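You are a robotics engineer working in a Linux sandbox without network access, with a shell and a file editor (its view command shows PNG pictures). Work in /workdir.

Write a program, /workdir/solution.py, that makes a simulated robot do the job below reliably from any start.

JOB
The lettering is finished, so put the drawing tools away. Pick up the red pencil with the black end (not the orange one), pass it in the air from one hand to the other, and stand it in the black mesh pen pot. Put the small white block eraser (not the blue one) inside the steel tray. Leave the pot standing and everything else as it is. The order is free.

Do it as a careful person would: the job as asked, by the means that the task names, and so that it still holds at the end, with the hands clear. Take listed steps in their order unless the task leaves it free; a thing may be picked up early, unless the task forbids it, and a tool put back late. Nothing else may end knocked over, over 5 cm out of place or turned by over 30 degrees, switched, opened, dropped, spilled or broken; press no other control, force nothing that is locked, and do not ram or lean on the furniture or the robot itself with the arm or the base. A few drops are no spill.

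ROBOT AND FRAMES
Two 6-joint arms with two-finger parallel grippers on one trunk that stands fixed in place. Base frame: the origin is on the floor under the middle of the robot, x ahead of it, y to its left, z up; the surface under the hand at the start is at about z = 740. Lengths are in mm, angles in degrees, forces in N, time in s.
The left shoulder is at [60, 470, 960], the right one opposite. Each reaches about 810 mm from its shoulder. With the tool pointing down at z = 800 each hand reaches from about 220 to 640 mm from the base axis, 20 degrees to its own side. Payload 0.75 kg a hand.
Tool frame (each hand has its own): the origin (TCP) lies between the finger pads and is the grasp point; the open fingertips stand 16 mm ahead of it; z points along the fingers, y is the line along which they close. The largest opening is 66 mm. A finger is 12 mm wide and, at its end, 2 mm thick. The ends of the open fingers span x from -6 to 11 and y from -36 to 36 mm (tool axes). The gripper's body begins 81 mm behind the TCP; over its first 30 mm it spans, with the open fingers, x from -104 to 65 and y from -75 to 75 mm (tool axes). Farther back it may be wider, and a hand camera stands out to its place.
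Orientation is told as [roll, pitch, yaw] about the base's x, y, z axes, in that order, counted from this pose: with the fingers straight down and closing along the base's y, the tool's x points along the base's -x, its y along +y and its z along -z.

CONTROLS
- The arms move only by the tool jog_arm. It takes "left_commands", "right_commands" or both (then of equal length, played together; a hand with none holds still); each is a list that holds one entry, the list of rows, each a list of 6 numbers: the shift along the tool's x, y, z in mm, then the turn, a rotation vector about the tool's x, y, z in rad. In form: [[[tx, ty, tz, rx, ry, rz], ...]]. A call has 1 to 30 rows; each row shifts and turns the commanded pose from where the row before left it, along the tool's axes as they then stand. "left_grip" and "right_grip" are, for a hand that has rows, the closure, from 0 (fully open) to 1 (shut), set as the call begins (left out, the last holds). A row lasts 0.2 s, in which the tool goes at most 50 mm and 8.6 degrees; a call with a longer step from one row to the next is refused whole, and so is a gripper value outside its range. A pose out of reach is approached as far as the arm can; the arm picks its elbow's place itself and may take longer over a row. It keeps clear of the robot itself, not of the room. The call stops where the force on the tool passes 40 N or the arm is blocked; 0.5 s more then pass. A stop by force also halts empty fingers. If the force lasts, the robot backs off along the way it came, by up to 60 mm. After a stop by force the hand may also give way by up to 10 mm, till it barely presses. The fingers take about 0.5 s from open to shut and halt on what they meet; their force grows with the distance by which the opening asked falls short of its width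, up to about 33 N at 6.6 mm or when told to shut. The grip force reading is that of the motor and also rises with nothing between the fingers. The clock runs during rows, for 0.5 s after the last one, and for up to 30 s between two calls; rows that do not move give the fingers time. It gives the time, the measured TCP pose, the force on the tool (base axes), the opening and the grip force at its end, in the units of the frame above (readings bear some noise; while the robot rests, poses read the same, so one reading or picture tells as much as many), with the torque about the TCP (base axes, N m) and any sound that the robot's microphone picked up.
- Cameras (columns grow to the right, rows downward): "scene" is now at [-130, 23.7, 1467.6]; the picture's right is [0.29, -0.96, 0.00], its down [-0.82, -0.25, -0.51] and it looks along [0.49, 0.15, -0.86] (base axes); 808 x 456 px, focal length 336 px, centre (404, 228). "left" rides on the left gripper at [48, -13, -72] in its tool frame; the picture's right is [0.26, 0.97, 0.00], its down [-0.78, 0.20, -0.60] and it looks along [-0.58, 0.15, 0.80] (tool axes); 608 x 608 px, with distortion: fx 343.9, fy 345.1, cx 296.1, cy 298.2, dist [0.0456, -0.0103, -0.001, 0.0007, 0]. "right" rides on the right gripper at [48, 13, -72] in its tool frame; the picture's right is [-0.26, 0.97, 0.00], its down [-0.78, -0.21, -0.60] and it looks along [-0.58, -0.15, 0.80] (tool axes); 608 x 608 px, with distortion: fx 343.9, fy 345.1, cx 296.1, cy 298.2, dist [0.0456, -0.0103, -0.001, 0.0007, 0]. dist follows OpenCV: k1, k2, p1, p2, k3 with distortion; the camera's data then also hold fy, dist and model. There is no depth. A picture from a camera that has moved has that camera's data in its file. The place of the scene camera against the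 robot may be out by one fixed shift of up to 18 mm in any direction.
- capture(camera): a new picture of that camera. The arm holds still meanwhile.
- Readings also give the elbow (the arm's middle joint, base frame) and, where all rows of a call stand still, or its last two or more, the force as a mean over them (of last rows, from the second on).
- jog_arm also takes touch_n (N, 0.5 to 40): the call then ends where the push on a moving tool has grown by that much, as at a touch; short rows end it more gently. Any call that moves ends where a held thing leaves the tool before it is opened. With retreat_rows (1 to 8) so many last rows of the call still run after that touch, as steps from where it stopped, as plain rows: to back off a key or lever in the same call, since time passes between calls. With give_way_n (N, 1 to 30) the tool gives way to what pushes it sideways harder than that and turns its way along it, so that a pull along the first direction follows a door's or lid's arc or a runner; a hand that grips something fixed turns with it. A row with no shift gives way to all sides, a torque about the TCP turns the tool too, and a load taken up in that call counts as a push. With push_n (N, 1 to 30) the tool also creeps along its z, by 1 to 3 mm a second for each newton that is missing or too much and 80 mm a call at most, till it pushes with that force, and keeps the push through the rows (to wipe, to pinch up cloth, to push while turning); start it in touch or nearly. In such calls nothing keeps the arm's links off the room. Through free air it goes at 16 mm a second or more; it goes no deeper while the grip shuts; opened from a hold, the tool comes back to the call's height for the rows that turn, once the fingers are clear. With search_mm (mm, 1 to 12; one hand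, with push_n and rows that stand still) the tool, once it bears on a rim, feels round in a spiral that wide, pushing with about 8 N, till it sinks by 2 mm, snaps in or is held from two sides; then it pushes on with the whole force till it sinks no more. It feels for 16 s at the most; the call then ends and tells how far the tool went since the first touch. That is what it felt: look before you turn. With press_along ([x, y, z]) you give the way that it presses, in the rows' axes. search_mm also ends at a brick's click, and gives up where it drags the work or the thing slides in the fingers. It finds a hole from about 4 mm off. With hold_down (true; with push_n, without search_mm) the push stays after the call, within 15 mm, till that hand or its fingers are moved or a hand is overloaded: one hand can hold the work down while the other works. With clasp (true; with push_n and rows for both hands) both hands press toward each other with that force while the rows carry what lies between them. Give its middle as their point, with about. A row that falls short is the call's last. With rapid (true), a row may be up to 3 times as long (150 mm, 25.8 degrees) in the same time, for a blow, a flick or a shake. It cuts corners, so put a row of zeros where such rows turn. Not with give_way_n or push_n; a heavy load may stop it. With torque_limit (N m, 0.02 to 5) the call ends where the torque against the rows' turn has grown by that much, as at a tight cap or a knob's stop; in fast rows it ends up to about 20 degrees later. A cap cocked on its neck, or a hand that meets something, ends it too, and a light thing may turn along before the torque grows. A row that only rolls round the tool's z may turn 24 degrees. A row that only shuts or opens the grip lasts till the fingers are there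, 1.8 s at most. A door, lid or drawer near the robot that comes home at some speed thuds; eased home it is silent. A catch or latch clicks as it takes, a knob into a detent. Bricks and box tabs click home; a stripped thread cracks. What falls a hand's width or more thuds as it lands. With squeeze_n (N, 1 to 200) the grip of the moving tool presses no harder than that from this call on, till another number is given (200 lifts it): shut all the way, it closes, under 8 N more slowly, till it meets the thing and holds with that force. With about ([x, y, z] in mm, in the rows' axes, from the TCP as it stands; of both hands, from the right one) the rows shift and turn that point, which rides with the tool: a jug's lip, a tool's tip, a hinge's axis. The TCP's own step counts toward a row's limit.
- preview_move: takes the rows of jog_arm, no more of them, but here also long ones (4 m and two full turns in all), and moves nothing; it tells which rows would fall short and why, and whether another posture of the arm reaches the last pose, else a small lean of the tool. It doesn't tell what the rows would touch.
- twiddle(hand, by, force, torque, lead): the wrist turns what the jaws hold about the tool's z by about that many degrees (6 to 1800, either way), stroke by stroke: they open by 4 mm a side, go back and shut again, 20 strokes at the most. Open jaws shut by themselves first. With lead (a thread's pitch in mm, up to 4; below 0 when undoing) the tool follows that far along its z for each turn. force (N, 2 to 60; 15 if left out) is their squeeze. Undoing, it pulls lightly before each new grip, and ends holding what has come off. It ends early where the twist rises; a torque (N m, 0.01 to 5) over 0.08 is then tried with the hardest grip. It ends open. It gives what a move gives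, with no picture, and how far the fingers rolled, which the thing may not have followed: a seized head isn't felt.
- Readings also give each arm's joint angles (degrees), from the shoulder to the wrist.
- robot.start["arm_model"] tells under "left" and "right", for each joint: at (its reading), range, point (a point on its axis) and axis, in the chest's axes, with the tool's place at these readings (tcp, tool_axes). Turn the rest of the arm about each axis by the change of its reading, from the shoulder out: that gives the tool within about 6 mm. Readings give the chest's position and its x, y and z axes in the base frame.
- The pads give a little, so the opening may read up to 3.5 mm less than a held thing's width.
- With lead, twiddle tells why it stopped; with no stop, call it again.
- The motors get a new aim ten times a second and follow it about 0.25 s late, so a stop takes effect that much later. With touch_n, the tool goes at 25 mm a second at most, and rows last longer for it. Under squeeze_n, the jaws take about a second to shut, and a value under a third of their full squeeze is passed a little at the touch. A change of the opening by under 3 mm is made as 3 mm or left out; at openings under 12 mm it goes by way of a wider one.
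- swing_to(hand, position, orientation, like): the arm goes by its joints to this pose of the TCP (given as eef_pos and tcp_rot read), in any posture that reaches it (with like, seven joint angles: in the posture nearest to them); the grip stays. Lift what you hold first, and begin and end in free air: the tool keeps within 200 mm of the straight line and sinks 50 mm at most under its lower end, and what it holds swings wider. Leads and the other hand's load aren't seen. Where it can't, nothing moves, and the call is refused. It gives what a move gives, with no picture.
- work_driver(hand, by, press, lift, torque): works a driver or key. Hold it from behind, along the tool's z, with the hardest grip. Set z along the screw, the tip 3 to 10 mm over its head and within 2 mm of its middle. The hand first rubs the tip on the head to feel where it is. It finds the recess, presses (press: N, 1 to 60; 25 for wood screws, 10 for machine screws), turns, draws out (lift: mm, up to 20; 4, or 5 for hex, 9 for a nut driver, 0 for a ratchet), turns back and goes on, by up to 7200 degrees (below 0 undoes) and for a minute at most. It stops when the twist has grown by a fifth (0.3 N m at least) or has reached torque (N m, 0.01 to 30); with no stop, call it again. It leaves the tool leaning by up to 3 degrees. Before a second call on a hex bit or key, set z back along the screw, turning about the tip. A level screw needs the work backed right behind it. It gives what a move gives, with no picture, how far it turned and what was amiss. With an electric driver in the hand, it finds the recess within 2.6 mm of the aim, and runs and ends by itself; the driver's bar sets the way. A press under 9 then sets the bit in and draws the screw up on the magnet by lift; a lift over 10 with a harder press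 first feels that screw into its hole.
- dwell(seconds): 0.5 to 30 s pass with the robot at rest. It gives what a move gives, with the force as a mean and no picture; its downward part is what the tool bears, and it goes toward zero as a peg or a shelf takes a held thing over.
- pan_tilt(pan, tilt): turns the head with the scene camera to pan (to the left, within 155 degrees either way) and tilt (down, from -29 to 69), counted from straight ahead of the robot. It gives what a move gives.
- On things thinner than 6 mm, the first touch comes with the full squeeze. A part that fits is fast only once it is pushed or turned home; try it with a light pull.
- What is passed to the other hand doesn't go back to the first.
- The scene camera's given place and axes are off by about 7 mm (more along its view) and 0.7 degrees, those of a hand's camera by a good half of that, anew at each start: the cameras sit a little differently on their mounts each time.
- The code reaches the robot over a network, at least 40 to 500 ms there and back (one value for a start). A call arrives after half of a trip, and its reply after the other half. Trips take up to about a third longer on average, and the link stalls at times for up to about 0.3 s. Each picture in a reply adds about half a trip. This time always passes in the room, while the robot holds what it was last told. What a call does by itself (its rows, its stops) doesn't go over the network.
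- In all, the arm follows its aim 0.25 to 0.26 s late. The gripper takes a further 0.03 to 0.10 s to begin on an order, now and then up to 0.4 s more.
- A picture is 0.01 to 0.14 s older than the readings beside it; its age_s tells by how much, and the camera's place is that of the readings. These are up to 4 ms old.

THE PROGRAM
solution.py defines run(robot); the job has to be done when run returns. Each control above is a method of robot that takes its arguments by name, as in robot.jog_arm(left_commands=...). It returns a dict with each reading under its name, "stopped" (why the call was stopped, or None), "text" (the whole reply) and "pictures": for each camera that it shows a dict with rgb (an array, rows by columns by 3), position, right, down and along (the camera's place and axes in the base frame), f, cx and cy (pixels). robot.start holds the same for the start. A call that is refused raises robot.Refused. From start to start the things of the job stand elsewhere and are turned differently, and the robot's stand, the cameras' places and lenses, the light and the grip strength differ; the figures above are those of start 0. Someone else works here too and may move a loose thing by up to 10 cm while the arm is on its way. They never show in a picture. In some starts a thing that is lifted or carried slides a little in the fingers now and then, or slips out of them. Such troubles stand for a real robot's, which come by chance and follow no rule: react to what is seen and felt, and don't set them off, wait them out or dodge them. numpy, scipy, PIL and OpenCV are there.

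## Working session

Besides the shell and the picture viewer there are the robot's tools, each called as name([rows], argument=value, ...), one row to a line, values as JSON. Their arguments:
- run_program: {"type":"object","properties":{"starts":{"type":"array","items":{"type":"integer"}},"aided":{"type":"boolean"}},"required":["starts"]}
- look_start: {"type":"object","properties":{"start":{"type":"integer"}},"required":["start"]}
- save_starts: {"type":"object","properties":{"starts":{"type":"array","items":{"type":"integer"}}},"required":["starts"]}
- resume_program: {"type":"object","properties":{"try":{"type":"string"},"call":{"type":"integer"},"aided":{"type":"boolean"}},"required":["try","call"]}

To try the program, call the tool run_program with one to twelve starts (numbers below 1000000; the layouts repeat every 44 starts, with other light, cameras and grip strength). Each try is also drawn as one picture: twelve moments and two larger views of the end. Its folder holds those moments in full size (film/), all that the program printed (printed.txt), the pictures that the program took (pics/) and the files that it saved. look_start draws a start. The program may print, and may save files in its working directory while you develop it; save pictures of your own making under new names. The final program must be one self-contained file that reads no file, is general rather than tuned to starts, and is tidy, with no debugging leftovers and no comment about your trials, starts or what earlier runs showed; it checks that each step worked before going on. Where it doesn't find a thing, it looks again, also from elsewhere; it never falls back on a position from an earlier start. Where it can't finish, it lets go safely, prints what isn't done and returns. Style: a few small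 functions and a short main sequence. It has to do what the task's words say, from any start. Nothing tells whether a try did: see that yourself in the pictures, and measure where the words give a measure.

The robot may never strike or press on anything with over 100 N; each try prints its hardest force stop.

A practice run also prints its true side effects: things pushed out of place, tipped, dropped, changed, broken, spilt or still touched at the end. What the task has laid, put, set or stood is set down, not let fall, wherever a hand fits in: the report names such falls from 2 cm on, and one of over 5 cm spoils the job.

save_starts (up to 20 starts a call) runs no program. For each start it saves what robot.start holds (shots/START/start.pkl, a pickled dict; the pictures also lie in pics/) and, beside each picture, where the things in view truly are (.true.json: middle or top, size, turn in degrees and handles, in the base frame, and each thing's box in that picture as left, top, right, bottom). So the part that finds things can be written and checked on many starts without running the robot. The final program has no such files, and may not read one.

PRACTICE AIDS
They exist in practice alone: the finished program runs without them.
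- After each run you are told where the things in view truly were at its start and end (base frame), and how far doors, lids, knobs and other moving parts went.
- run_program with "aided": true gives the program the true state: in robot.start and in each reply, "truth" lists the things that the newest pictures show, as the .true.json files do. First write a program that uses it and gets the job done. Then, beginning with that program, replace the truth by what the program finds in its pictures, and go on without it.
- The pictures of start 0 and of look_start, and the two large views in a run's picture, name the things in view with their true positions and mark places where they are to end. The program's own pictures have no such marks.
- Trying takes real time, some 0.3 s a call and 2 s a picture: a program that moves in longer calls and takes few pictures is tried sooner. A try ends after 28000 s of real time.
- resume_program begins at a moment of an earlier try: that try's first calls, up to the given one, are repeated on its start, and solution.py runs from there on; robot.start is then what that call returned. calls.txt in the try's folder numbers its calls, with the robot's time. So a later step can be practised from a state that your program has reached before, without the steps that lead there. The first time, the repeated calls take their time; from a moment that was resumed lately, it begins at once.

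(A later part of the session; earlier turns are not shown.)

```bash
cd /workdir && cat src/d_robot.py src/e_plan.py
```

```text
# ---------------------------------------------------------------- the robot

class Rig:
    """The robot with its newest readings, its two arms and the head camera, and what it has done so far."""

    def __init__(self, robot):
        self.robot, self.readings = robot, robot.start
        self.arms = {hand: Arm(self, hand) for hand in ("right", "left")}
        self.eraser_lifted = self.pencil_stood = False
        self.taker = None                   # the hand that the pencil was passed to
        self.misses = Counter()             # for each way, its grasps that did not further the job

    def call(self, control, **arguments):
        try:
            self.readings = getattr(self.robot, control)(**arguments)
        except self.robot.Refused as refusal:
            raise Setback(f"{control} was refused: {refusal}") from None

    def capture(self, camera):
        return self.robot.capture(camera=camera)["pictures"][camera]

    def head_picture(self):
        picture = Picture(self.capture("scene"))
        picture.hide(np.array(list(product((0, CHEST_EDGE), (-600, 600), [DESK]))), 1)
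        return picture

    def park(self):
        for arm in sorted(self.arms.values(), key=lambda arm: arm.holding):
            arm.park()


class Arm:
    """One arm. Its soft joints trail their command, so each move is reckoned from the readings."""

    def __init__(self, rig, hand):
        self.rig, self.hand, self.load = rig, hand, None
        self.camera_offsets = [camera_offset(rig.readings["pictures"][hand], self.pose, self.gap)]

    @property
    def pose(self):
        turn = Rotation.from_euler("xyz", self.rig.readings[self.hand + "_tcp_rot"], degrees=True)
        return Pose(np.array(self.rig.readings[self.hand + "_eef_pos"], float), turn.as_matrix() @ FINGERS_DOWN)

    @property
    def level(self):
        return self.pose.R[2, 2] > -0.6

    @property
    def gap(self):
        return self.rig.readings[self.hand + "_finger_gap"]

    @property
    def holding(self):
        return self.load is not None and self.load.kind.gaps[0] < self.gap < self.load.kind.gaps[1]

    def check_load(self):
        if not self.holding:
            raise Setback(f"the {self.load.kind.name} is not in the {self.hand} hand")

    def check_free(self):
        if self.rig.readings["stopped"]:
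            raise Setback(f"the {self.hand} arm was {self.rig.readings['stopped']}")

    def play(self, rows, gap=None, **options):
        if gap is not None:
            options[self.hand + "_grip"] = 1 - min(gap / FULL_GAP, 1)
        self.rig.call("jog_arm", **{self.hand + "_commands": [np.asarray(rows, float).tolist()]}, **options)

    def jog(self, goal, pace=25):
        """One straight move; `pace` is the length of a row."""
        start = self.pose
        shift, turn = (goal.p - start.p) @ start.R, Rotation.from_matrix(start.R.T @ goal.R).as_rotvec()
        count = int(min(max(np.linalg.norm(shift) / pace, np.linalg.norm(turn) / 0.11) + 1, 30))
        so_far = Rotation.from_rotvec(np.arange(count)[:, None] * turn / count)
        self.play(np.c_[so_far.inv().apply(shift), np.tile(turn, (count, 1))] / count)
        self.check_free()

    def move(self, goal, within=8, pace=25):
        for _ in range(4):
            self.jog(goal, pace)
            if np.linalg.norm((goal.p - self.pose.p) * [1, 1, 0.5]) < within:
                return

    def reach(self, goal, within=8, pace=25):
        """A move that has to arrive."""
        self.move(goal, within, pace)
        askew = np.degrees(Rotation.from_matrix(self.pose.R.T @ goal.R).magnitude())
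        if np.linalg.norm(goal.p - self.pose.p) > 35 or askew > 15:
            raise Setback(f"the {self.hand} arm does not get to its goal")

    def roll_to(self, angle):
        """Turn the last joint on the spot: a straight move would take the shorter way, into the joint's stop."""
        turn = np.radians(SIDE[self.hand] * (self.rig.readings[self.hand + "_joint angles"][6] - angle))
        count = int(abs(turn) / 0.2) + 1
        self.play([[0, 0, 0, 0, 0, turn / count]] * count)

    def swing(self, goal):
        """A move by the joints, or a straight one where that is refused."""
        turn = goal.R @ FINGERS_DOWN
        yaw = bearing(turn[:, 0])
        rest = Rotation.from_euler("z", -yaw, degrees=True).as_matrix() @ turn
        roll, pitch = np.degrees([np.arctan2(-rest[1, 2], rest[1, 1]), np.arctan2(-rest[2, 0], rest[0, 0])])
        angles = joint_angles(self.hand, goal)[0]
        try:
            self.rig.call("swing_to", hand=self.hand, position=goal.p.tolist(), orientation=[roll, pitch, float(yaw)],
                          like=angles.tolist())
        except Setback:
            self.roll_to(angles[6])
            self.move(goal, within=20)
        self.check_free()

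    def travel(self, goal):
        """Go far through free air. The wrist first unwinds, or swings over on the spot, where it has to."""
        bend, roll = joint_angles(self.hand, goal)[0][5:]
        bend_now, roll_now = self.rig.readings[self.hand + "_joint angles"][5:]
        if abs(roll - roll_now) > 150:
            self.roll_to(0)
        if bend * bend_now < 0:
            yaw = 180.0 - 30 * SIDE[self.hand]
            wrist = shoulder(self.hand) - 350 * heading(yaw) + 180 * UP
            before, after = tool_axes(yaw, np.array([95.0, 0.0] if bend > 0 else [0.0, 95.0]))
            self.move(Pose(wrist + WRIST_TO_TCP * before[:, 2], before), within=30, pace=35)
            self.swing(Pose(wrist + WRIST_TO_TCP * after[:, 2], after))
        if bend > 0:
            self.swing(goal)
        else:
            self.move(goal, pace=35)

    def grip(self, gap):
        """A stop by force halts the fingers halfway, so the order is then given again."""
        for _ in range(3):
            self.play(np.zeros((2, 6)), gap)
            if not self.rig.readings["stopped"]:
                return

    def let_go(self, by=SPARE_GAP):
        self.load = None
        self.grip(self.gap + by)

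    def touch_down(self):
        """Creep straight down until the tool bears lightly on something and sinks no more."""
        before = np.inf
        for _ in range(10):
            self.play(np.zeros((15, 6)), push_n=3, press_along=(-UP @ self.pose.R).tolist())
            if before - self.pose.p[2] < 2:
                return
            before = self.pose.p[2]

    def rise(self, height):
        if self.pose.p[2] < height - 10:
            self.move(raised(self.hand, self.pose, height), within=20)

    def back_off(self):
        self.move(Pose(self.pose.p - 90 * self.pose.R[:, 2] + 15 * UP, self.pose.R), within=20)

    def park(self):
        """Go to the side, out of the head camera's way; an empty hand opens."""
        side = SIDE[self.hand]
        home = Pose(np.array([280.0, 420.0 * side, TRAVEL_HEIGHT]), tool_axes(180.0 - 10 * side))
        if self.load is not None and not self.holding:
            self.let_go()
        if self.level and not self.holding:
            self.back_off()
        self.rise(TRAVEL_HEIGHT + 60 * self.holding)
        if not self.holding and self.gap < FULL_GAP - 2:
            self.grip(FULL_GAP)
        if np.linalg.norm(self.pose.p - home.p) > 25:
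            self.travel(home)

    def look(self):
        data, tool = self.rig.capture(self.hand), self.pose
        if not self.level and self.gap > FULL_GAP - 2:
            self.camera_offsets.append(camera_offset(data, tool, self.gap))
        picture = Picture(data, tool.p + tool.R @ np.median(self.camera_offsets, 0))
        for side in (1, -1):
            finger = finger_points(self.gap, side)
            picture.hide(tool.p + finger[finger[:, 2] > -40] @ tool.R.T, 2)
        return picture


# ---------------------------------------------------------------- planning

# purpose: "finish" the job, "pass" to the other hand, or "bring" to a better place on the desk;
# leads: where the thing's middle may be, as in Load, the best first; steepest: the tool's largest pitch
Way = namedtuple("Way", "hand purpose penalty leads steepest", defaults=((0,), 44))
ERASER_WAYS = [Way("left", "finish", 0), Way("right", "bring", 6)]
TAKEN_OVER = Load(PENCIL, -15.0, 50.0)


def pencil_ways(taker):
    """Either hand may pass the pencil; once it has been passed, it never goes the other way."""
    low = (-22, -5, -38)
    if taker is None:
        return [Way("right", "pass", 0, low), Way("left", "pass", 8, low)]
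    return [Way(taker, "finish", 0, (50, 42), 4), Way(taker, "bring", 15, (0, 30, -30)), Way(OTHER[taker], "pass", 40, low)]


class Desk:
    """What the head camera shows of the desk. `error` takes its places to where a hand finds them."""

    def __init__(self):
        self.view = self.pot = self.tray = None
        self.error = np.zeros(3)

    def update(self, picture):
        self.view = View(picture, np.array([490.0, 0.0, DESK + 4]), (320, 560), 2)
        self.view.wanted = self.view.seen & (self.view.points[..., 1] > -400)
        pot = find_pot(self.view)
        self.pot = self.pot if pot is None else pot
        self.tray = find_tray(View(picture, np.array([490.0, 0.0, DESK + 22]), (320, 560), 4)) or self.tray

    def follow_pot(self, picture):
        """Look for the pot near its last place; true if it is seen."""
        pot = find_pot(View(picture, self.pot + 4 * UP, (140, 140), 2))
        self.pot = self.pot if pot is None else pot
        return pot is not None

    def room(self, but=None):
        """A map of the distance to the nearest low thing on the desk or the tray's floor, but for a masked one."""
        view = self.view
        sheets = cv2.morphologyEx(whiteness(view), cv2.MORPH_OPEN, view.disc(35)) > 0.5
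        sheets = cv2.dilate(sheets.astype(np.uint8), view.disc(20)) * (greyness(view) > 0)
        things = ((greyness(view) > 0.35) & (sheets == 0)).astype(np.uint8)
        things = (cv2.morphologyEx(things, cv2.MORPH_OPEN, view.disc(5)) > 0) | (redness(view) > 0.25)
        inside = inside_tray(self.tray, view.points)
        light = cv2.GaussianBlur(np.log(view.rgb.mean(-1) + 10), None, 1)
        things[inside > 0] = True
        things[inside > 20] = abs(light - np.median(light[inside > 20]))[inside > 20] > 0.5
        return ndimage.distance_transform_edt(~things if but is None else ~things | but) * view.step

    def look_up(self, room, points):
        cells = np.moveaxis((points - self.error - self.view.points[0, 0])[..., :2] / self.view.step, -1, 0)
        return ndimage.map_coordinates(room, cells, order=0, mode="nearest")

    def spot_in_tray(self):
        points = self.view.points
        score = self.room() - 0.1 * apart(points, self.tray.p)
        return self.view.peak(np.where(inside_tray(self.tray, points) > 20, score, -np.inf)) + self.error


def beyond(value, limit, scale):
    return (np.maximum(value - limit, 0) / scale) ** 2


def awkwardness(hand, pose):
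    """A cost for poses at the end of the arm's reach, with a straight wrist, or near the end of its roll."""
    angles, stretch = joint_angles(hand, pose)
    bend, roll = abs(angles[..., 5]), abs(angles[..., 6])
    return (beyond(stretch, 545, 14) + beyond(stretch, 570, 2) + beyond(-bend, -25, 8)
            + beyond(roll, 0, 150) + beyond(roll, 140, 8))


def cheapest(poses, costs):
    best = np.argmin(costs)
    return Pose(poses.p[best], poses.R[best])


def raised(hand, pose, height):
    """The pose at another height, drawn toward the shoulder as far as the arm's reach asks."""
    inward = heading(bearing(shoulder(hand) - pose.p + WRIST_TO_TCP * pose.R[:, 2]))
    places = at_height(pose.p, height) + np.arange(0, 200, 2)[:, None] * inward
    limit = max(joint_angles(hand, pose)[1], 560)
    return Pose(places[np.argmax(joint_angles(hand, Pose(places, pose.R))[1] <= limit)], pose.R)


def outlook(hand, place, pot):
    """A high pose from which the hand's camera sees a place on the desk between the fingers, past the pot."""
    aside, distance = np.array(list(product(range(-60, 61, 15), range(80, 340, 20)))).T
    yaw = bearing(shoulder(hand) - place) + aside
    poses = Pose(at_height(place, CARRY_HEIGHT) + distance[:, None] * heading(yaw), tool_axes(yaw))
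    sight = place + np.linspace(0, 0.36, 8)[:, None, None] * (distance[:, None] + 48) * heading(yaw)
    return cheapest(poses, 4 * awkwardness(hand, poses) + (aside / 50) ** 2 + ((distance - 80) / 100) ** 2
                    + beyond(-apart(sight, pot).min(0), -POT_RADIUS - 25, 8))


def best_reach(hand, desk, room, kind, places, yaws, pitches, costs):
    """The least costly way to put the fingertips on the desk at one of the places, each with its angles and cost."""
    k, roll = (a.ravel() for a in np.meshgrid(range(len(places)), np.linspace(-1, 1, 5)))
    R = tool_axes(yaws[k], pitches[k], roll * kind.roll)
    poses = Pose(places[k] - (FINGERTIP - 4) * R[..., 2], R)
    shape = gripper_points(hand, kind.width + SPARE_GAP)
    points = poses.p[:, None] + np.einsum("nij,mj->nmi", R, shape)
    height = points[..., 2] - DESK
    off_pot = np.maximum(apart(points, desk.pot + desk.error) - POT_RADIUS, height - POT_HEIGHT).min(1)
    off_things = (desk.look_up(room, points) + np.maximum(height - 30, 0)).min(1)
    cost = (costs[k] + (pitches[k] / 25) ** 2 + (1.5 * roll) ** 2 + awkwardness(hand, poses)
            + beyond(-height[:, shape[:, 2] < -50].min(1), -25, 7) + beyond(-points[..., 0].min(1), -CHEST_EDGE, 10)
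            + beyond(-off_pot, -34, 10) + beyond(-off_pot, -18, 3) + beyond(-off_things, -14, 7))
    return cost.min(), cheapest(poses, cost)


def plan_grasp(desk, kind, thing, way):
    """The cost and the pose of the best grasp on a thing that lies on the desk."""
    offset = desk.view.points + desk.error - thing.p
    along = np.clip(offset @ thing.along, -kind.length / 2, kind.length / 2)
    room = desk.room(but=apart(offset, along[..., None] * thing.along) < kind.width / 2 + 12)
    side, askew, lead, pitch = np.array(list(product(
        kind.sides, np.linspace(-kind.askew, kind.askew, 9), way.leads, range(-32, way.steepest + 1, 4)))).T
    yaws = bearing(thing.along) + side
    places = at_height(thing.p, DESK + 4) - lead[:, None] * heading(yaws)
    ride_up = abs(np.sin(np.radians(askew)) * np.sin(np.radians(pitch)))    # slanted edges climb a thing lying askew
    costs = (way.penalty + (1.9 * askew / kind.askew) ** 2 + beyond(ride_up, 0.11, 0.025) + (side % 180 > 0)
             + ((lead - way.leads[0]) / 25) ** 2)
    return best_reach(way.hand, desk, room, kind, places, yaws + askew, pitch, costs)


def plan_lay_down(hand, desk, load):
    """A pose that puts a held thing on a free part of the desk, where the hand that needs it next gets at it."""
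    x, y, turn, tilt = np.array(list(product(
        range(380, 570, 30), range(-120, 160, 30), range(-120, 121, 30), range(-2, 3)))).T
    places, room = np.c_[x, y, 0 * x + DESK + 4], desk.room()
    yaws = bearing(shoulder(hand) - places) + turn
    points = places + (load.lead + np.linspace(-0.5, 0.5, 9)[:, None, None] * load.kind.length) * heading(yaws)
    way_in = shoulder("left" if load.kind is ERASER else hand) - places
    off_pot = apart(np.vstack([points, [places + 0.1 * way_in]]), desk.pot + desk.error).min(0)
    costs = (beyond(-desk.look_up(room, points).min(0), -50, 10) + beyond(-off_pot, -140, 25)
             + beyond(apart(way_in, 0), 590, 30) + tilt ** 2)
    return best_reach(hand, desk, room, load.kind, places, yaws, load.pitch + tilt * 650 / load.kind.length, costs)[1]


def over_pot(hand, place, load):
    """The pose in which a hand holds the pencil upright, its foot a little higher than the pot."""
    turn = np.arange(0, 41, 5)
    R = tool_axes(SIDE[hand] * (90.0 + turn), np.clip(90 + load.pitch, 55, 100))
    foot = (load.lead + PENCIL_LENGTH / 2) * load_axis(load)
    poses = Pose(at_height(place, DESK + POT_HEIGHT + 45) - R @ foot, R)
    return cheapest(poses, awkwardness(hand, poses) + (turn / 60) ** 2)
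```

```bash
cd /workdir && cat src/f_steps.py; cat dev/build.sh; cat dev/trace.py
```

```text
# ---------------------------------------------------------------- looking, picking up and setting down

def survey(rig):
    """Clear the view and map the desk; what a hand still holds is laid down first."""
    rig.park()
    desk = Desk()
    for pan, tilt in ((0, 48), (-25, 54), (25, 54), (0, 62)):
        rig.call("pan_tilt", pan=pan, tilt=tilt)
        desk.update(rig.head_picture())
        if desk.pot is not None and desk.tray is not None:
            break
    else:
        raise Setback("the pot or the tray is not to be seen")
    for arm in rig.arms.values():
        if arm.holding:
            lay_down(arm, desk)
            return survey(rig)
    return desk


def look_over(arm, desk, place):
    arm.travel(outlook(arm.hand, place, desk.pot))
    return View(arm.look(), at_height(place, DESK + 5), (200, 200), 2)


def sightings(rig, desk, kind):
    """What the head camera finds of a thing in two looks, then what the hands' cameras find all over the desk."""
    yield kind.find(desk.view, strictness=0.8)
    desk.update(rig.head_picture())
    yield kind.find(desk.view, strictness=0.7)
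    for y, x in product((100.0, -100.0, 300.0, -300.0), (350.0, 560.0)):
        arm = rig.arms["left" if y > 0 else "right"]
        thing = kind.find(look_over(arm, desk, np.array([x, y, DESK])), strictness=0.9)
        arm.park()
        yield thing


def match_cameras(rig, desk, kind, thing):
    """Bring the map up to date with the pot's place, and with how far a hand's view of a thing is from the head's."""
    picture = rig.head_picture()
    same = kind.find(View(picture, thing.p, (70, 70), 2))
    if same is not None and apart(same.p, thing.p) < 55:
        desk.error = at_height(thing.p - same.p, 0)
    desk.follow_pot(picture)


def fetch(rig, desk, kind, ways):
    """Find a thing and pick it up in the least awkward of the ways; gives the arm and the way's purpose."""
    for rough in filter(None, sightings(rig, desk, kind)):
        way = min(ways, key=lambda way: plan_grasp(desk, kind, rough, way)[0] + 12 * rig.misses[way])
        arm = rig.arms[way.hand]
        thing = kind.find(look_over(arm, desk, rough.p))
        if thing is not None and apart(thing.p, rough.p) < 70:
            match_cameras(rig, desk, kind, thing)
            rig.misses[way] += 1
            pick_up(arm, kind, thing, plan_grasp(desk, kind, thing, way)[1])
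            rig.misses[way] -= way.purpose != "bring"
            return arm, way.purpose
        arm.park()
    raise Setback(f"the {kind.name} is not to be found")


def steer(arm, kind, thing, grasp):
    """How far the hand's camera now shows the thing from where it was thought to be."""
    seen = kind.find(View(arm.look(), thing.p, (80, 80), 1), strictness=0.6)
    if seen is None:
        raise Setback(f"the {kind.name} is no longer under the hand")
    change = seen.p - thing.p
    if kind is PENCIL:                      # seen only in part: its line counts, not its middle
        change = seen.p - grasp.p - (FINGERTIP - 4) * grasp.R[:, 2]
        change -= (change @ seen.along) * seen.along
    if np.hypot(*change[:2]) > 30 or kind is PENCIL and abs(seen.along @ thing.along) < 0.9:
        raise Setback(f"the {kind.name} has been moved")
    return at_height(change, 0)


def pick_up(arm, kind, thing, grasp):
    """Come down on a thing, steering by the hand's camera, shut the fingers at the desk's height, and lift it."""
    span = kind.width + 12 * abs(grasp.R[:, 1] @ thing.along)
    lead = (thing.p - grasp.p - (FINGERTIP - 4) * grasp.R[:, 2]) @ heading(bearing(grasp.R[:, 0]))
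    arm.travel(raised(arm.hand, grasp, CARRY_HEIGHT))
    arm.grip(span + SPARE_GAP)
    for height in (28 / max(-grasp.R[2, 0], 0.43), 28):
        arm.reach(raised(arm.hand, grasp, grasp.p[2] + height))
        change = steer(arm, kind, thing, grasp)
        grasp, thing = grasp._replace(p=grasp.p + change), thing._replace(p=thing.p + change)
    arm.reach(grasp._replace(p=grasp.p + 24 * UP), within=3)
    for gap in (span + 4, 0):
        arm.touch_down()
        arm.grip(gap)
    arm.load = Load(kind, np.degrees(np.arcsin(-grasp.R[2, 0])), lead)
    arm.check_load()
    arm.rise(CARRY_HEIGHT)
    arm.check_load()


def set_down(arm, pose):
    """Lower what the hand holds from the carrying height till it lies, and let go."""
    arm.check_load()
    arm.reach(pose._replace(p=pose.p + 30 * UP))
    arm.touch_down()
    arm.check_load()
    if arm.pose.p[2] > pose.p[2] + 24:
        raise Setback(f"something is in the way under the {arm.load.kind.name}")
    arm.let_go(by=12)


def lay_down(arm, desk):
    pose = plan_lay_down(arm.hand, desk, arm.load)
    arm.travel(raised(arm.hand, pose, CARRY_HEIGHT))
    set_down(arm, pose)


# ---------------------------------------------------------------- the eraser

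def lay_in_tray(arm, desk):
    for _ in range(3):
        spot, tray = desk.spot_in_tray(), desk.tray
        pose = Pose(spot + FINGERTIP * UP, tool_axes(bearing(shoulder(arm.hand) - spot)))
        arm.travel(raised(arm.hand, pose, CARRY_HEIGHT))
        desk.update(arm.rig.head_picture())
        if apart(desk.tray.p, tray.p) < 20:
            break
    set_down(arm, pose)


def eraser_in_tray(desk):
    view = View(desk.view.picture, at_height(desk.tray.p, DESK + 9), (150, 150), 2)
    view.wanted = inside_tray(desk.tray, view.points) > 10
    return find_eraser(view, strictness=0.8) is not None


def put_eraser_away(rig, desk):
    """One round of this job; true once the eraser is seen in the tray."""
    if rig.eraser_lifted and eraser_in_tray(desk):
        return True
    arm, purpose = fetch(rig, desk, ERASER, ERASER_WAYS)
    rig.eraser_lifted = True
    if purpose == "bring":
        lay_down(arm, desk)
    else:
        lay_in_tray(arm, desk)
    return False


# ---------------------------------------------------------------- the pencil

def red_stretch(picture, near, axis, normal):
    """The two ends, the second toward `axis`, of the red on a pencil in the air, taken to lie in a given plane."""
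    view = View(picture, near, (90, 100), 1, axis, unit(np.cross(normal, axis)))
    ends = find_red_line(view, range(-40, 41, 5), 45)
    if ends is None:
        raise Setback("the pencil is not to be seen in the hand")
    return ends[np.argsort(ends @ axis)]


def sight_top(arm, top, axis):
    """The place of the hand's camera and its line of sight to the upper end of the red."""
    picture = arm.look()
    end = red_stretch(picture, top - 30 * axis, axis, top - picture.position)[1]
    return picture.position, unit(end - picture.position)


def locate_top(arm, top, axis, R, distance):
    """Cross two lines of sight. The hand goes the same way before both, so that its joints' play drops out."""
    sights = []
    for side in (-35, -22, 22):
        arm.jog(Pose(top - distance * R[:, 2] + side * R[:, 1] - 0.4 * distance * axis, R))
        if abs(side) < 30:
            sights.append(sight_top(arm, top, axis))
    across = [np.eye(3) - np.outer(ray, ray) for _, ray in sights]
    found = np.linalg.lstsq(sum(across), sum(a @ start for a, (start, _) in zip(across, sights)), rcond=None)[0]
    if np.linalg.norm(found - top) > distance:
        raise Setback("the pencil's end is not where it should be")
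    return found


def take_top(arm, top, axis, R):
    """Shut the fingers under the red's upper end. They are wedges, so their gap tells how deep the pencil is in."""
    arm.travel(Pose(top - 130 * R[:, 2], R))
    for distance in (110, 55):
        top = locate_top(arm, top, axis, R, distance)
    arm.reach(Pose(top - 15 * axis - 35 * R[:, 2], R), within=4)
    start, ray = sight_top(arm, top, axis)
    place = start + ray * ((top - start) @ ray) - 15 * axis + 2 * R[:, 2]
    for slack in (1.7, 2.1, 2.5, 2.6):
        arm.reach(Pose(place, R), within=3, pace=10)
        arm.grip(0)
        if abs(arm.gap - 3.9) < slack:
            return
        place = place + R[:, 2] * (14 if arm.gap < 0.3 else 3 * (arm.gap - 4))
        arm.grip(30)
    raise Setback(f"the {arm.hand} hand gets no hold on the pencil")


def hand_over(giver, taker):
    """One hand holds the pencil upright over the desk's middle, and the other takes it by its upper end."""
    side, load = SIDE[giver.hand], giver.load
    pitch = 90 + (load.pitch + TAKEN_OVER.pitch) / 2
    giver.rise(TRAVEL_HEIGHT)
    giver.travel(Pose(np.array([470.0, 100.0 * side, TRAVEL_HEIGHT]), tool_axes(90.0 * side, 30.0)))
    giver.reach(Pose(MEETING_PLACE, tool_axes(90.0 * side, pitch)))
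    giver.check_load()
    axis = -giver.pose.R @ load_axis(load)
    top = giver.pose.p + (FINGERTIP - 4) * giver.pose.R[:, 2] + (PENCIL_RED / 2 - load.lead) * axis
    take_top(taker, top, axis, tool_axes(-90.0 * side, pitch))
    taker.load, taker.rig.taker = TAKEN_OVER, taker.hand
    giver.let_go()
    giver.back_off()
    giver.move(Pose(np.array([420.0, 210.0 * side, 950.0]), tool_axes(90.0 * side, 30.0)), within=30)
    giver.park()
    taker.check_load()


def turn_upright(arm):
    """Lay the hand level, which brings a pencil that it has picked up by one end upright."""
    side = SIDE[arm.hand]
    arm.park()
    arm.travel(Pose(np.array([430.0, 150.0 * side, 1050.0]), tool_axes(90.0 * side, 85.0)))


def aim_at_pot(arm, desk):
    """Bring the pencil upright over the pot, by what the head camera shows of both."""
    for _ in range(6):
        arm.reach(over_pot(arm.hand, desk.pot + desk.error, arm.load), within=4)
        picture, tool, load = arm.rig.head_picture(), arm.pose, arm.load
        down = tool.R @ load_axis(load)
        upper, lower = red_stretch(picture, tool.p + (load.lead + 10) * down, down, tool.R[:, 1])
        down = unit(lower - upper)
        arm.load = load._replace(pitch=np.degrees(np.arctan2(-down @ tool.R[:, 2], down @ tool.R[:, 0])))
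        reckoned = tool.p + (load.lead + PENCIL_LENGTH / 2) * down
        seen = picture.onto(lower + (PENCIL_LENGTH - PENCIL_RED) / 2 * down, reckoned[2])
        desk.error = reckoned - seen
        if not desk.follow_pot(picture):    # the hand itself may hide it
            arm.move(tool._replace(p=tool.p + 170 * SIDE[arm.hand] * Y), within=30)
            desk.update(arm.rig.head_picture())
        elif apart(seen, desk.pot) < 8 and abs(arm.load.pitch - load.pitch) < 8:
            return
    raise Setback("the pencil does not come to rest over the pot")


def stand_in_pot(arm, desk):
    """Lower the pencil till its foot is on the pot's floor, and only then let go."""
    for _ in range(3):
        aim_at_pot(arm, desk)
        hover, pot = arm.pose.p[2], desk.pot
        arm.touch_down()
        arm.check_load()
        desk.follow_pot(arm.rig.head_picture())
        if hover - arm.pose.p[2] > POT_HEIGHT - 10 and apart(pot, desk.pot) < 15:
            arm.let_go()
            return arm.jog(Pose(arm.pose.p + 45 * UP, arm.pose.R))      # else the relieved hand sinks onto the rim
        arm.rise(hover)
    raise Setback("the pencil does not go into the pot")


def pencil_in_pot(rig, desk):
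    margin = 4 if rig.pencil_stood else -4
    if red_in_pot(desk.view.picture, desk.pot, margin):
        return True
    arm = rig.arms["left" if desk.pot[1] > 0 else "right"]
    view = look_over(arm, desk, desk.pot)
    arm.park()
    pot = find_pot(view, strictness=0.5)
    return pot is not None and red_in_pot(view.picture, pot, margin)


def put_pencil_away(rig, desk):
    """One round of this job; true once the pencil has been passed and is seen in the pot."""
    if rig.taker and pencil_in_pot(rig, desk):
        return True
    arm, purpose = fetch(rig, desk, PENCIL, pencil_ways(rig.taker))
    if purpose == "bring":
        lay_down(arm, desk)
        return False
    if purpose == "pass":
        hand_over(arm, rig.arms[OTHER[arm.hand]])
    else:
        turn_upright(arm)
    stand_in_pot(rig.arms[rig.taker], desk)
    rig.pencil_stood = True
    return False


# ---------------------------------------------------------------- the job

def attempt(step):
    try:
        return step()
    except Setback as setback:
        print("Setback:", setback)
        return False


def run(robot):
    rig = Rig(robot)
    for job, undone in ((put_eraser_away, "the eraser is not seen in the tray"),
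                        (put_pencil_away, "the pencil is not seen in the pot")):
        if not any(attempt(lambda: job(rig, survey(rig))) for _ in range(10)):
            print("Not done:", undone)
            attempt(lambda: survey(rig))
#!/bin/bash
cd /workdir; if [ "$1" = final ]; then cat src/*.py > solution.py; else cat src/*.py dev/hook.py $1 > solution.py; fi
python3 -c "import ast;ast.parse(open('solution.py').read())"
import sys,pickle,glob,numpy as np
np.set_printoptions(precision=0,suppress=True,linewidth=200)
d=sorted(glob.glob('/workdir/runs/'+sys.argv[1]))[-1]; L=pickle.load(open(d+'/log.pkl','rb'))
a=int(sys.argv[2]) if len(sys.argv)>2 else 0; b=int(sys.argv[3]) if len(sys.argv)>3 else 9999
f=lambda v:'('+','.join('%.0f'%x for x in v)+')'
for n,e in enumerate(L):
    if not a<=n<=b or n==0: continue
    k,r=e['args'],e['r']; w='/'.join(e['where'].split('/')[-3:])
    if e['fn']=='capture': print(n,w,'PIC',k['camera']); continue
    h=k.get('hand') or ('left' if 'left_commands' in k else 'right')
    if h+'_eef_pos' not in r: print(n,w,r['text']); continue
    rows=np.array(k[h+'_commands'][0]) if h+'_commands' in k else None
    print(n,w,h[0],'' if rows is None else 'd%.0f'%np.linalg.norm(rows[:,:3],axis=1).sum(),f(r[h+'_eef_pos']),f(r[h+'_tcp_rot']),'F'+f(r[h+'_contact_force']),'g%.1f'%r[h+'_finger_gap'],'q'+f(r[h+'_joint angles'][4:]),r['stopped'] or '')
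```

```bash
cd /workdir && cat runs/026_start222/printed.txt | head -40; ls runs/026_start222 runs/026_start222/film; python3 dev/trace.py 026_start222 | head -150
```

```text
Setback: the left arm was stopped in row 2 (left hand): the force on the tool passed its limit at 40 N (the readings are from after the stop); the commanded pose is now the measured one
Setback: the left arm was stopped in row 1 (left hand): the held thing left the tool; the commanded pose is now the measured one
Setback: the left arm does not get to its goal
Setback: the left arm does not get to its goal
Setback: the left arm does not get to its goal
Setback: the left arm does not get to its goal
Setback: the left arm was stopped in row 2 (left hand): the arm was blocked; the commanded pose is now the measured one
Setback: the left arm does not get to its goal
Setback: the left arm does not get to its goal
Setback: the left arm does not get to its goal
Not done: the pencil is not seen in the pot
runs/026_start222:
calls.txt
film
film.png
log.pkl
pics
printed.txt
solution.py

runs/026_start222/film:
00_0s.png
01_41s.png
02_71s.png
03_114s.png
04_144s.png
05_197s.png
06_273s.png
07_337s.png
08_366s.png
09_427s.png
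10_466s.png
11_514s.png
1 rise/move/jog r d17 (470,-348,972) (-0,2,0) F(-6,-2,-7) g66.0 q(0,80,16) 
2 park/travel/swing r  (281,-420,976) (0,1,10) F(12,4,4) g66.0 q(0,75,3) 
3 park/travel/swing l  (281,419,976) (0,2,-10) F(12,-5,2) g66.0 q(-0,75,3) 
4 attempt/<lambda>/survey r  (280,-420,975) (0,1,10) F(11,2,2) g66.0 q(0,75,3) 
5 <lambda>/survey/head_picture PIC scene
6 look_over/travel/swing r  (504,-235,938) (1,1,66) F(-20,-12,-5) g66.0 q(0,82,-38) 
7 fetch/look_over/look PIC right
8 fetch/match_cameras/head_picture PIC scene
9 pick_up/travel/swing r  (527,-132,936) (11,-3,-3) F(-22,-17,-4) g66.0 q(7,80,35) 
10 fetch/pick_up/grip r d0 (529,-131,937) (11,-3,-3) F(-2,-2,3) g50.9 q(7,79,35) 
11 reach/move/jog r d119 (552,-114,821) (12,-4,-3) F(-22,-15,2) g50.9 q(8,68,34) 
12 pick_up/steer/look PIC right
13 reach/move/jog r d39 (544,-114,784) (12,-4,-3) F(9,6,4) g50.9 q(8,60,33) 
14 pick_up/steer/look PIC right
15 reach/move/jog r d5 (544,-114,782) (12,-4,-3) F(-14,-9,4) g50.9 q(9,59,32) 
16 fetch/pick_up/touch_down r d0 (544,-114,762) (12,-4,-3) F(-11,-6,9) g51.4 q(9,57,32) 
17 fetch/pick_up/touch_down r d0 (544,-114,762) (12,-4,-3) F(-9,-7,9) g51.4 q(9,57,32) 
18 fetch/pick_up/grip r d0 (544,-114,760) (12,-4,-3) F(-15,-10,6) g29.3 q(9,57,32) 
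19 fetch/pick_up/touch_down r d0 (544,-114,760) (12,-4,-3) F(-16,-11,8) g29.5 q(9,57,32) 
20 fetch/pick_up/touch_down r d0 (544,-114,760) (12,-4,-3) F(-10,-7,10) g29.5 q(9,57,32) 
21 fetch/pick_up/grip r d0 (546,-113,759) (13,-5,-3) F(4,3,7) g18.2 q(9,57,32) 
22 rise/move/jog r d188 (517,-132,913) (11,-2,-2) F(-2,-2,-10) g18.0 q(8,74,34) 
23 lay_down/travel/swing r  (378,-33,918) (0,-2,54) F(18,23,-0) g18.0 q(0,82,0) 
24 reach/move/jog r d132 (383,-29,811) (-0,-6,54) F(3,5,5) g18.0 q(-0,60,-0) 
25 reach/move/jog r d25 (377,-34,781) (-0,-3,54) F(-12,-18,4) g18.0 q(-0,59,0) 
26 lay_down/set_down/touch_down r d0 (378,-33,759) (-0,-4,54) F(-5,-9,8) g17.5 q(-0,57,0) 
27 lay_down/set_down/touch_down r d0 (379,-32,758) (-0,-4,54) F(-5,-8,9) g17.5 q(-0,56,0) 
28 set_down/let_go/grip r d0 (378,-32,756) (-0,-4,54) F(-7,-11,7) g29.5 q(-0,56,0) 
29 rise/move/jog r d224 (369,-44,954) (-0,-1,54) F(-2,-1,-9) g29.5 q(-0,86,0) 
30 park/park/grip r d0 (369,-44,957) (-0,-1,54) F(7,9,-3) g66.0 q(-0,86,0) 
31 park/travel/swing r  (280,-419,976) (-0,1,10) F(12,3,4) g66.0 q(0,75,2) 
32 attempt/<lambda>/survey r  (280,-419,976) (-0,1,10) F(12,5,3) g66.0 q(0,75,2) 
33 <lambda>/survey/head_picture PIC scene
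34 look_over/travel/swing l  (343,60,938) (0,1,-55) F(-12,18,-4) g66.0 q(0,82,0) 
35 fetch/look_over/look PIC left
36 fetch/match_cameras/head_picture PIC scene
37 pick_up/travel/swing l  (363,-19,936) (0,-14,-36) F(-11,20,-3) g66.0 q(-7,71,26) 
38 fetch/pick_up/grip l d0 (363,-20,936) (1,-15,-36) F(-8,16,-1) g58.1 q(-7,71,26) 
39 reach/move/jog l d117 (372,-40,826) (-0,-16,-36) F(1,-2,4) g58.1 q(-8,56,28) 
40 pick_up/steer/look PIC left
41 reach/move/jog l d44 (379,-34,783) (0,-16,-36) F(1,-4,5) g58.1 q(-8,51,28) 
42 pick_up/steer/look PIC left
43 reach/move/jog l d5 (380,-31,779) (0,-16,-36) F(2,-4,5) g58.1 q(-8,50,28) 
44 fetch/pick_up/touch_down l d0 (380,-31,758) (0,-16,-36) F(-1,-0,8) g57.6 q(-9,48,29) 
45 fetch/pick_up/touch_down l d0 (380,-31,758) (0,-16,-36) F(-2,2,10) g57.6 q(-9,48,29) 
46 fetch/pick_up/grip l d0 (379,-32,758) (-0,-16,-36) F(0,-3,7) g35.8 q(-9,48,29) 
47 fetch/pick_up/touch_down l d0 (379,-33,758) (-0,-16,-36) F(-6,7,8) g35.5 q(-9,48,29) 
48 fetch/pick_up/touch_down l d0 (379,-33,758) (0,-16,-36) F(-6,7,9) g35.5 q(-9,48,29) 
49 fetch/pick_up/grip l d0 (379,-34,758) (-0,-17,-36) F(4,-13,9) g28.3 q(-9,47,29) 
50 rise/move/jog l d187 (374,-18,913) (1,-14,-36) F(-1,-0,-8) g28.3 q(-7,71,25) 
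51 lay_in_tray/travel/swing l  (374,211,930) (0,2,-39) F(12,-10,-2) g28.3 q(-0,71,0) 
52 put_eraser_away/lay_in_tray/head_picture PIC scene
53 reach/move/jog l d140 (376,210,805) (0,-1,-40) F(1,-2,6) g28.3 q(0,47,-0) 
54 reach/move/jog l d15 (374,212,790) (0,-0,-39) F(2,-2,6) g28.3 q(0,45,0) 
55 lay_in_tray/set_down/touch_down l d0 (374,212,766) (0,-0,-39) F(2,-2,6) g28.3 q(0,42,0) 
56 lay_in_tray/set_down/touch_down l d0 (375,212,764) (0,-0,-39) F(-2,2,9) g28.3 q(0,42,0) 
57 set_down/let_go/grip l d0 (375,212,764) (0,-0,-39) F(4,-4,1) g40.3 q(-0,42,0) 
58 rise/move/jog l d216 (374,215,962) (0,2,-39) F(0,-1,-9) g40.3 q(0,77,-0) 
59 park/park/grip l d0 (374,216,963) (-0,2,-39) F(-0,-1,-8) g66.0 q(0,77,-0) 
60 park/travel/swing l  (280,419,976) (0,1,-10) F(11,-3,3) g66.0 q(0,75,2) 
61 attempt/<lambda>/survey r  (279,-420,976) (0,1,10) F(3,1,-2) g66.0 q(0,75,2) 
62 <lambda>/survey/head_picture PIC scene
63 attempt/<lambda>/survey r  (279,-420,976) (0,1,10) F(2,1,-1) g66.0 q(0,75,2) 
64 <lambda>/survey/head_picture PIC scene
65 look_over/travel/swing r  (444,-317,940) (-0,1,22) F(-16,-5,-1) g66.0 q(-0,72,0) 
66 fetch/look_over/look PIC right
67 fetch/match_cameras/head_picture PIC scene
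68 pick_up/travel/swing r  (508,-296,938) (-1,12,-43) F(-22,-7,-5) g66.0 q(10,87,59) 
69 fetch/pick_up/grip r d0 (509,-295,939) (-1,12,-44) F(-22,-7,-5) g34.1 q(10,87,59) 
70 reach/move/jog r d118 (514,-293,826) (0,12,-43) F(5,2,6) g34.1 q(11,70,56) 
71 pick_up/steer/look PIC right
72 reach/move/jog r d43 (510,-295,784) (0,12,-43) F(5,2,6) g34.1 q(12,64,54) 
73 pick_up/steer/look PIC right
74 reach/move/jog r d5 (509,-296,778) (0,12,-43) F(6,2,5) g34.1 q(12,64,54) 
75 fetch/pick_up/touch_down r d0 (509,-297,756) (-0,12,-44) F(-5,-2,11) g33.4 q(12,61,54) 
76 fetch/pick_up/touch_down r d0 (509,-297,756) (-0,12,-44) F(-4,-2,8) g33.6 q(12,61,54) 
77 fetch/pick_up/grip r d0 (510,-296,756) (-0,12,-43) F(-2,-1,6) g11.5 q(12,61,54) 
78 fetch/pick_up/touch_down r d0 (510,-296,756) (0,12,-43) F(-1,-0,9) g11.3 q(12,61,54) 
79 fetch/pick_up/touch_down r d0 (510,-296,756) (0,12,-43) F(-1,-0,9) g11.3 q(12,61,54) 
80 fetch/pick_up/grip r d0 (510,-296,756) (0,12,-43) F(-10,-4,6) g6.7 q(12,61,54) 
81 rise/move/jog r d189 (506,-298,917) (-3,14,-44) F(-2,-1,-8) g6.7 q(10,86,59) 
82 rise/move/jog r d63 (506,-298,980) (-3,13,-44) F(-2,-0,-9) g6.7 q(10,97,61) 
83 hand_over/travel/swing r  (468,-102,972) (1,-29,89) F(-18,-10,-4) g6.7 q(26,66,-64) 
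84 reach/move/jog r d107 (501,-1,964) (1,-76,90) F(-18,-10,2) g6.0 q(90,56,-111) 
85 take_top/travel/swing l  (499,142,1053) (-5,-76,-85) F(-15,6,-1) g66.0 q(82,70,-106) 
86 take_top/locate_top/jog l d57 (470,118,1010) (2,-76,-92) F(7,-2,1) g66.0 q(88,65,-118) 
87 take_top/locate_top/jog l d9 (475,118,1014) (2,-77,-92) F(-15,5,1) g66.0 q(88,65,-117) 
88 locate_top/sight_top/look PIC left
89 take_top/locate_top/jog l d48 (523,118,1013) (-1,-76,-88) F(-17,4,0) g66.0 q(84,67,-110) 
90 locate_top/sight_top/look PIC left
91 take_top/locate_top/jog l d74 (469,75,1006) (-6,-76,-84) F(18,-8,-5) g66.0 q(89,61,-113) 
92 take_top/locate_top/jog l d20 (473,73,1018) (-2,-76,-88) F(-1,-2,-9) g66.0 q(88,61,-112) 
93 locate_top/sight_top/look PIC left
94 take_top/locate_top/jog l d48 (518,76,1048) (9,-77,-99) F(-18,7,-0) g66.0 q(84,64,-105) 
95 locate_top/sight_top/look PIC left
96 reach/move/jog l d37 (502,54,1031) (2,-77,-92) F(4,-0,6) g66.0 q(86,61,-106) 
97 reach/move/jog l d7 (499,54,1023) (0,-77,-90) F(4,-0,4) g66.0 q(86,60,-108) 
98 take_top/sight_top/look PIC left
99 reach/move/jog l d36 (499,20,1010) (-2,-76,-88) F(-16,10,2) g66.0 q(87,57,-106) 
100 reach/move/jog l d6 (500,18,1016) (-1,-76,-89) F(-16,11,-2) g66.0 q(86,57,-105) 
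101 hand_over/take_top/grip l d0 (502,19,1016) (3,-76,-92) F(-15,10,0) g4.3 q(86,57,-106) 
102 hand_over/let_go/grip r d0 (500,2,965) (1,-77,90) F(-0,-0,2) g32.2 q(90,56,-111) 
103 back_off/move/jog r d95 (504,-84,983) (8,-76,82) F(19,9,-6) g32.2 q(88,64,-113) 
104 hand_over/move/jog r d155 (421,-211,957) (-1,-30,91) F(16,7,-2) g32.2 q(33,58,-82) 
105 rise/move/jog r d23 (417,-213,974) (-0,-30,90) F(-0,0,-9) g32.2 q(31,61,-80) 
106 hand_over/park/grip r d0 (417,-213,974) (-0,-30,90) F(1,1,-10) g66.0 q(31,62,-79) 
107 park/travel/swing r  (282,-418,976) (0,1,10) F(14,3,0) g66.0 q(0,74,2) 
108 reach/move/jog l d189 (463,-168,1017) (-0,-74,-59) F(-16,16,2) g4.1 q(20,8,-20) 
109 stand_in_pot/aim_at_pot/head_picture PIC scene
110 reach/move/jog l d9 (472,-164,1021) (-0,-74,-55) F(-9,23,-0) g4.1 q(-15,10,16) 
111 stand_in_pot/aim_at_pot/head_picture PIC scene
112 reach/move/jog l d38 (483,-174,1019) (0,-66,-56) F(-8,12,1) g4.3 q(-3,36,3) 
113 reach/move/jog l d23 (483,-174,1019) (0,-66,-56) F(-7,11,1) g4.1 q(-3,36,3) 
114 reach/move/jog l d23 (483,-174,1020) (0,-66,-56) F(-7,9,1) g4.1 q(-3,36,3) 
115 reach/move/jog l d23 (483,-174,1019) (0,-66,-56) F(-3,3,2) g4.1 q(-3,36,3) 
116 stand_in_pot/aim_at_pot/head_picture PIC scene
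117 reach/move/jog l d8 (479,-171,985) (1,-64,-55) F(20,-32,1) g4.1 q(-6,27,6) 
118 reach/move/jog l d34 (477,-171,997) (0,-65,-55) F(-16,25,-4) g4.3 q(-6,26,6) stopped in row 2 (left hand): the force on the tool passed its limit at 40 N (the readings are from after the stop); the commanded pose is now the measured one
119 rise/move/jog l d45 (472,-164,1016) (0,-64,-55) F(18,-31,0) g4.3 q(-5,29,5) 
120 park/travel/swing l  (282,419,975) (0,1,-10) F(11,-4,1) g4.1 q(-0,74,3) 
121 attempt/<lambda>/survey r  (280,-420,975) (0,1,10) F(0,-0,-0) g66.0 q(0,75,2) 
122 <lambda>/survey/head_picture PIC scene
123 lay_down/travel/swing l  (403,76,938) (1,23,41) F(-17,15,-2) g4.1 q(22,89,80) 
124 reach/move/jog l d154 (415,61,786) (0,23,41) F(-9,8,4) g4.1 q(24,71,72) 
125 lay_down/set_down/touch_down l d0 (415,59,758) (-1,23,40) F(-10,9,10) g4.1 q(25,68,71) 
126 lay_down/set_down/touch_down l d0 (416,59,758) (-1,23,40) F(-7,7,8) g4.1 q(25,68,71) 
127 set_down/let_go/grip l d0 (416,58,758) (-1,23,40) F(1,-1,-0) g16.1 q(25,68,71) 
128 rise/move/jog l d223 (394,75,954) (2,23,42) F(-1,0,-8) g16.1 q(23,90,81) 
129 park/park/grip l d0 (395,75,956) (2,23,42) F(-1,2,-8) g65.8 q(23,91,82) 
130 park/travel/swing l  (280,419,976) (-0,1,-10) F(11,-3,5) g65.8 q(0,75,3) 
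131 <lambda>/survey/survey r  (280,-420,975) (0,1,10) F(0,-0,-1) g66.0 q(0,75,2) 
132 survey/survey/head_picture PIC scene
133 look_over/travel/swing r  (410,-207,940) (0,1,37) F(-14,-11,-4) g66.0 q(0,74,0) 
134 pencil_in_pot/look_over/look PIC right
135 rise/move/jog r d40 (410,-207,964) (0,3,37) F(-4,-2,-8) g66.0 q(0,81,0) 
136 park/travel/swing r  (280,-420,975) (-0,1,10) F(13,4,4) g66.0 q(0,75,2) 
137 look_over/travel/swing l  (344,107,940) (0,1,-52) F(-12,14,-4) g65.8 q(0,76,0) 
138 fetch/look_over/look PIC left
139 fetch/match_cameras/head_picture PIC scene
140 pick_up/travel/swing l  (334,22,938) (-1,0,-136) F(-12,21,-5) g65.8 q(-0,86,-78) 
141 fetch/pick_up/grip l d0 (333,21,938) (-1,0,-137) F(-12,20,-6) g33.8 q(-0,86,-78) 
142 reach/move/jog l d119 (343,2,824) (0,0,-137) F(-0,2,5) g33.8 q(-0,72,-78) 
143 pick_up/steer/look PIC left
144 reach/move/jog l d41 (344,-0,786) (0,0,-137) F(1,-3,6) g33.8 q(0,67,-78) 
145 pick_up/steer/look PIC left
146 reach/move/jog l d7 (345,-0,780) (0,-0,-137) F(2,-5,5) g33.8 q(0,67,-78) 
147 fetch/pick_up/touch_down l d0 (345,0,757) (0,-0,-137) F(1,-1,9) g34.3 q(0,64,-78) 
148 fetch/pick_up/touch_down l d0 (345,0,757) (0,-0,-137) F(0,-3,10) g34.1 q(0,64,-78) 
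149 fetch/pick_up/grip l d0 (344,2,757) (-1,-0,-137) F(-10,14,10) g12.0 q(0,65,-79) 
150 fetch/pick_up/touch_down l d0 (344,2,757) (-0,-0,-137) F(-6,11,9) g12.0 q(0,65,-79) Traceback (most recent call last):
  File "/workdir/dev/trace.py", line 13, in <module>
    print(n,w,h[0],'' if rows is None else 'd%.0f'%np.linalg.norm(rows[:,:3],axis=1).sum(),f(r[h+'_eef_pos']),f(r[h+'_tcp_rot']),'F'+f(r[h+'_contact_force']),'g%.1f'%r[h+'_finger_gap'],'q'+f(r[h+'_joint angles'][4:]),r['stopped'] or '')
    ~~~~~^^^^^^^^^^^^^^^^^^^^^^^^^^^^^^^^^^^^^^^^^^^^^^^^^^^^^^^^^^^^^^^^^^^^^^^^^^^^^^^^^^^^^^^^^^^^^^^^^^^^^^^^^^^^^^^^^^^^^^^^^^^^^^^^^^^^^^^^^^^^^^^^^^^^^^^^^^^^^^^^^^^^^^^^^^^^^^^^^^^^^^^^^^^^^^^^^^^^^^^^^^^^^^^^^^^^^^^^^^^^^^^^^^^
BrokenPipeError: [Errno 32] Broken pipe
```

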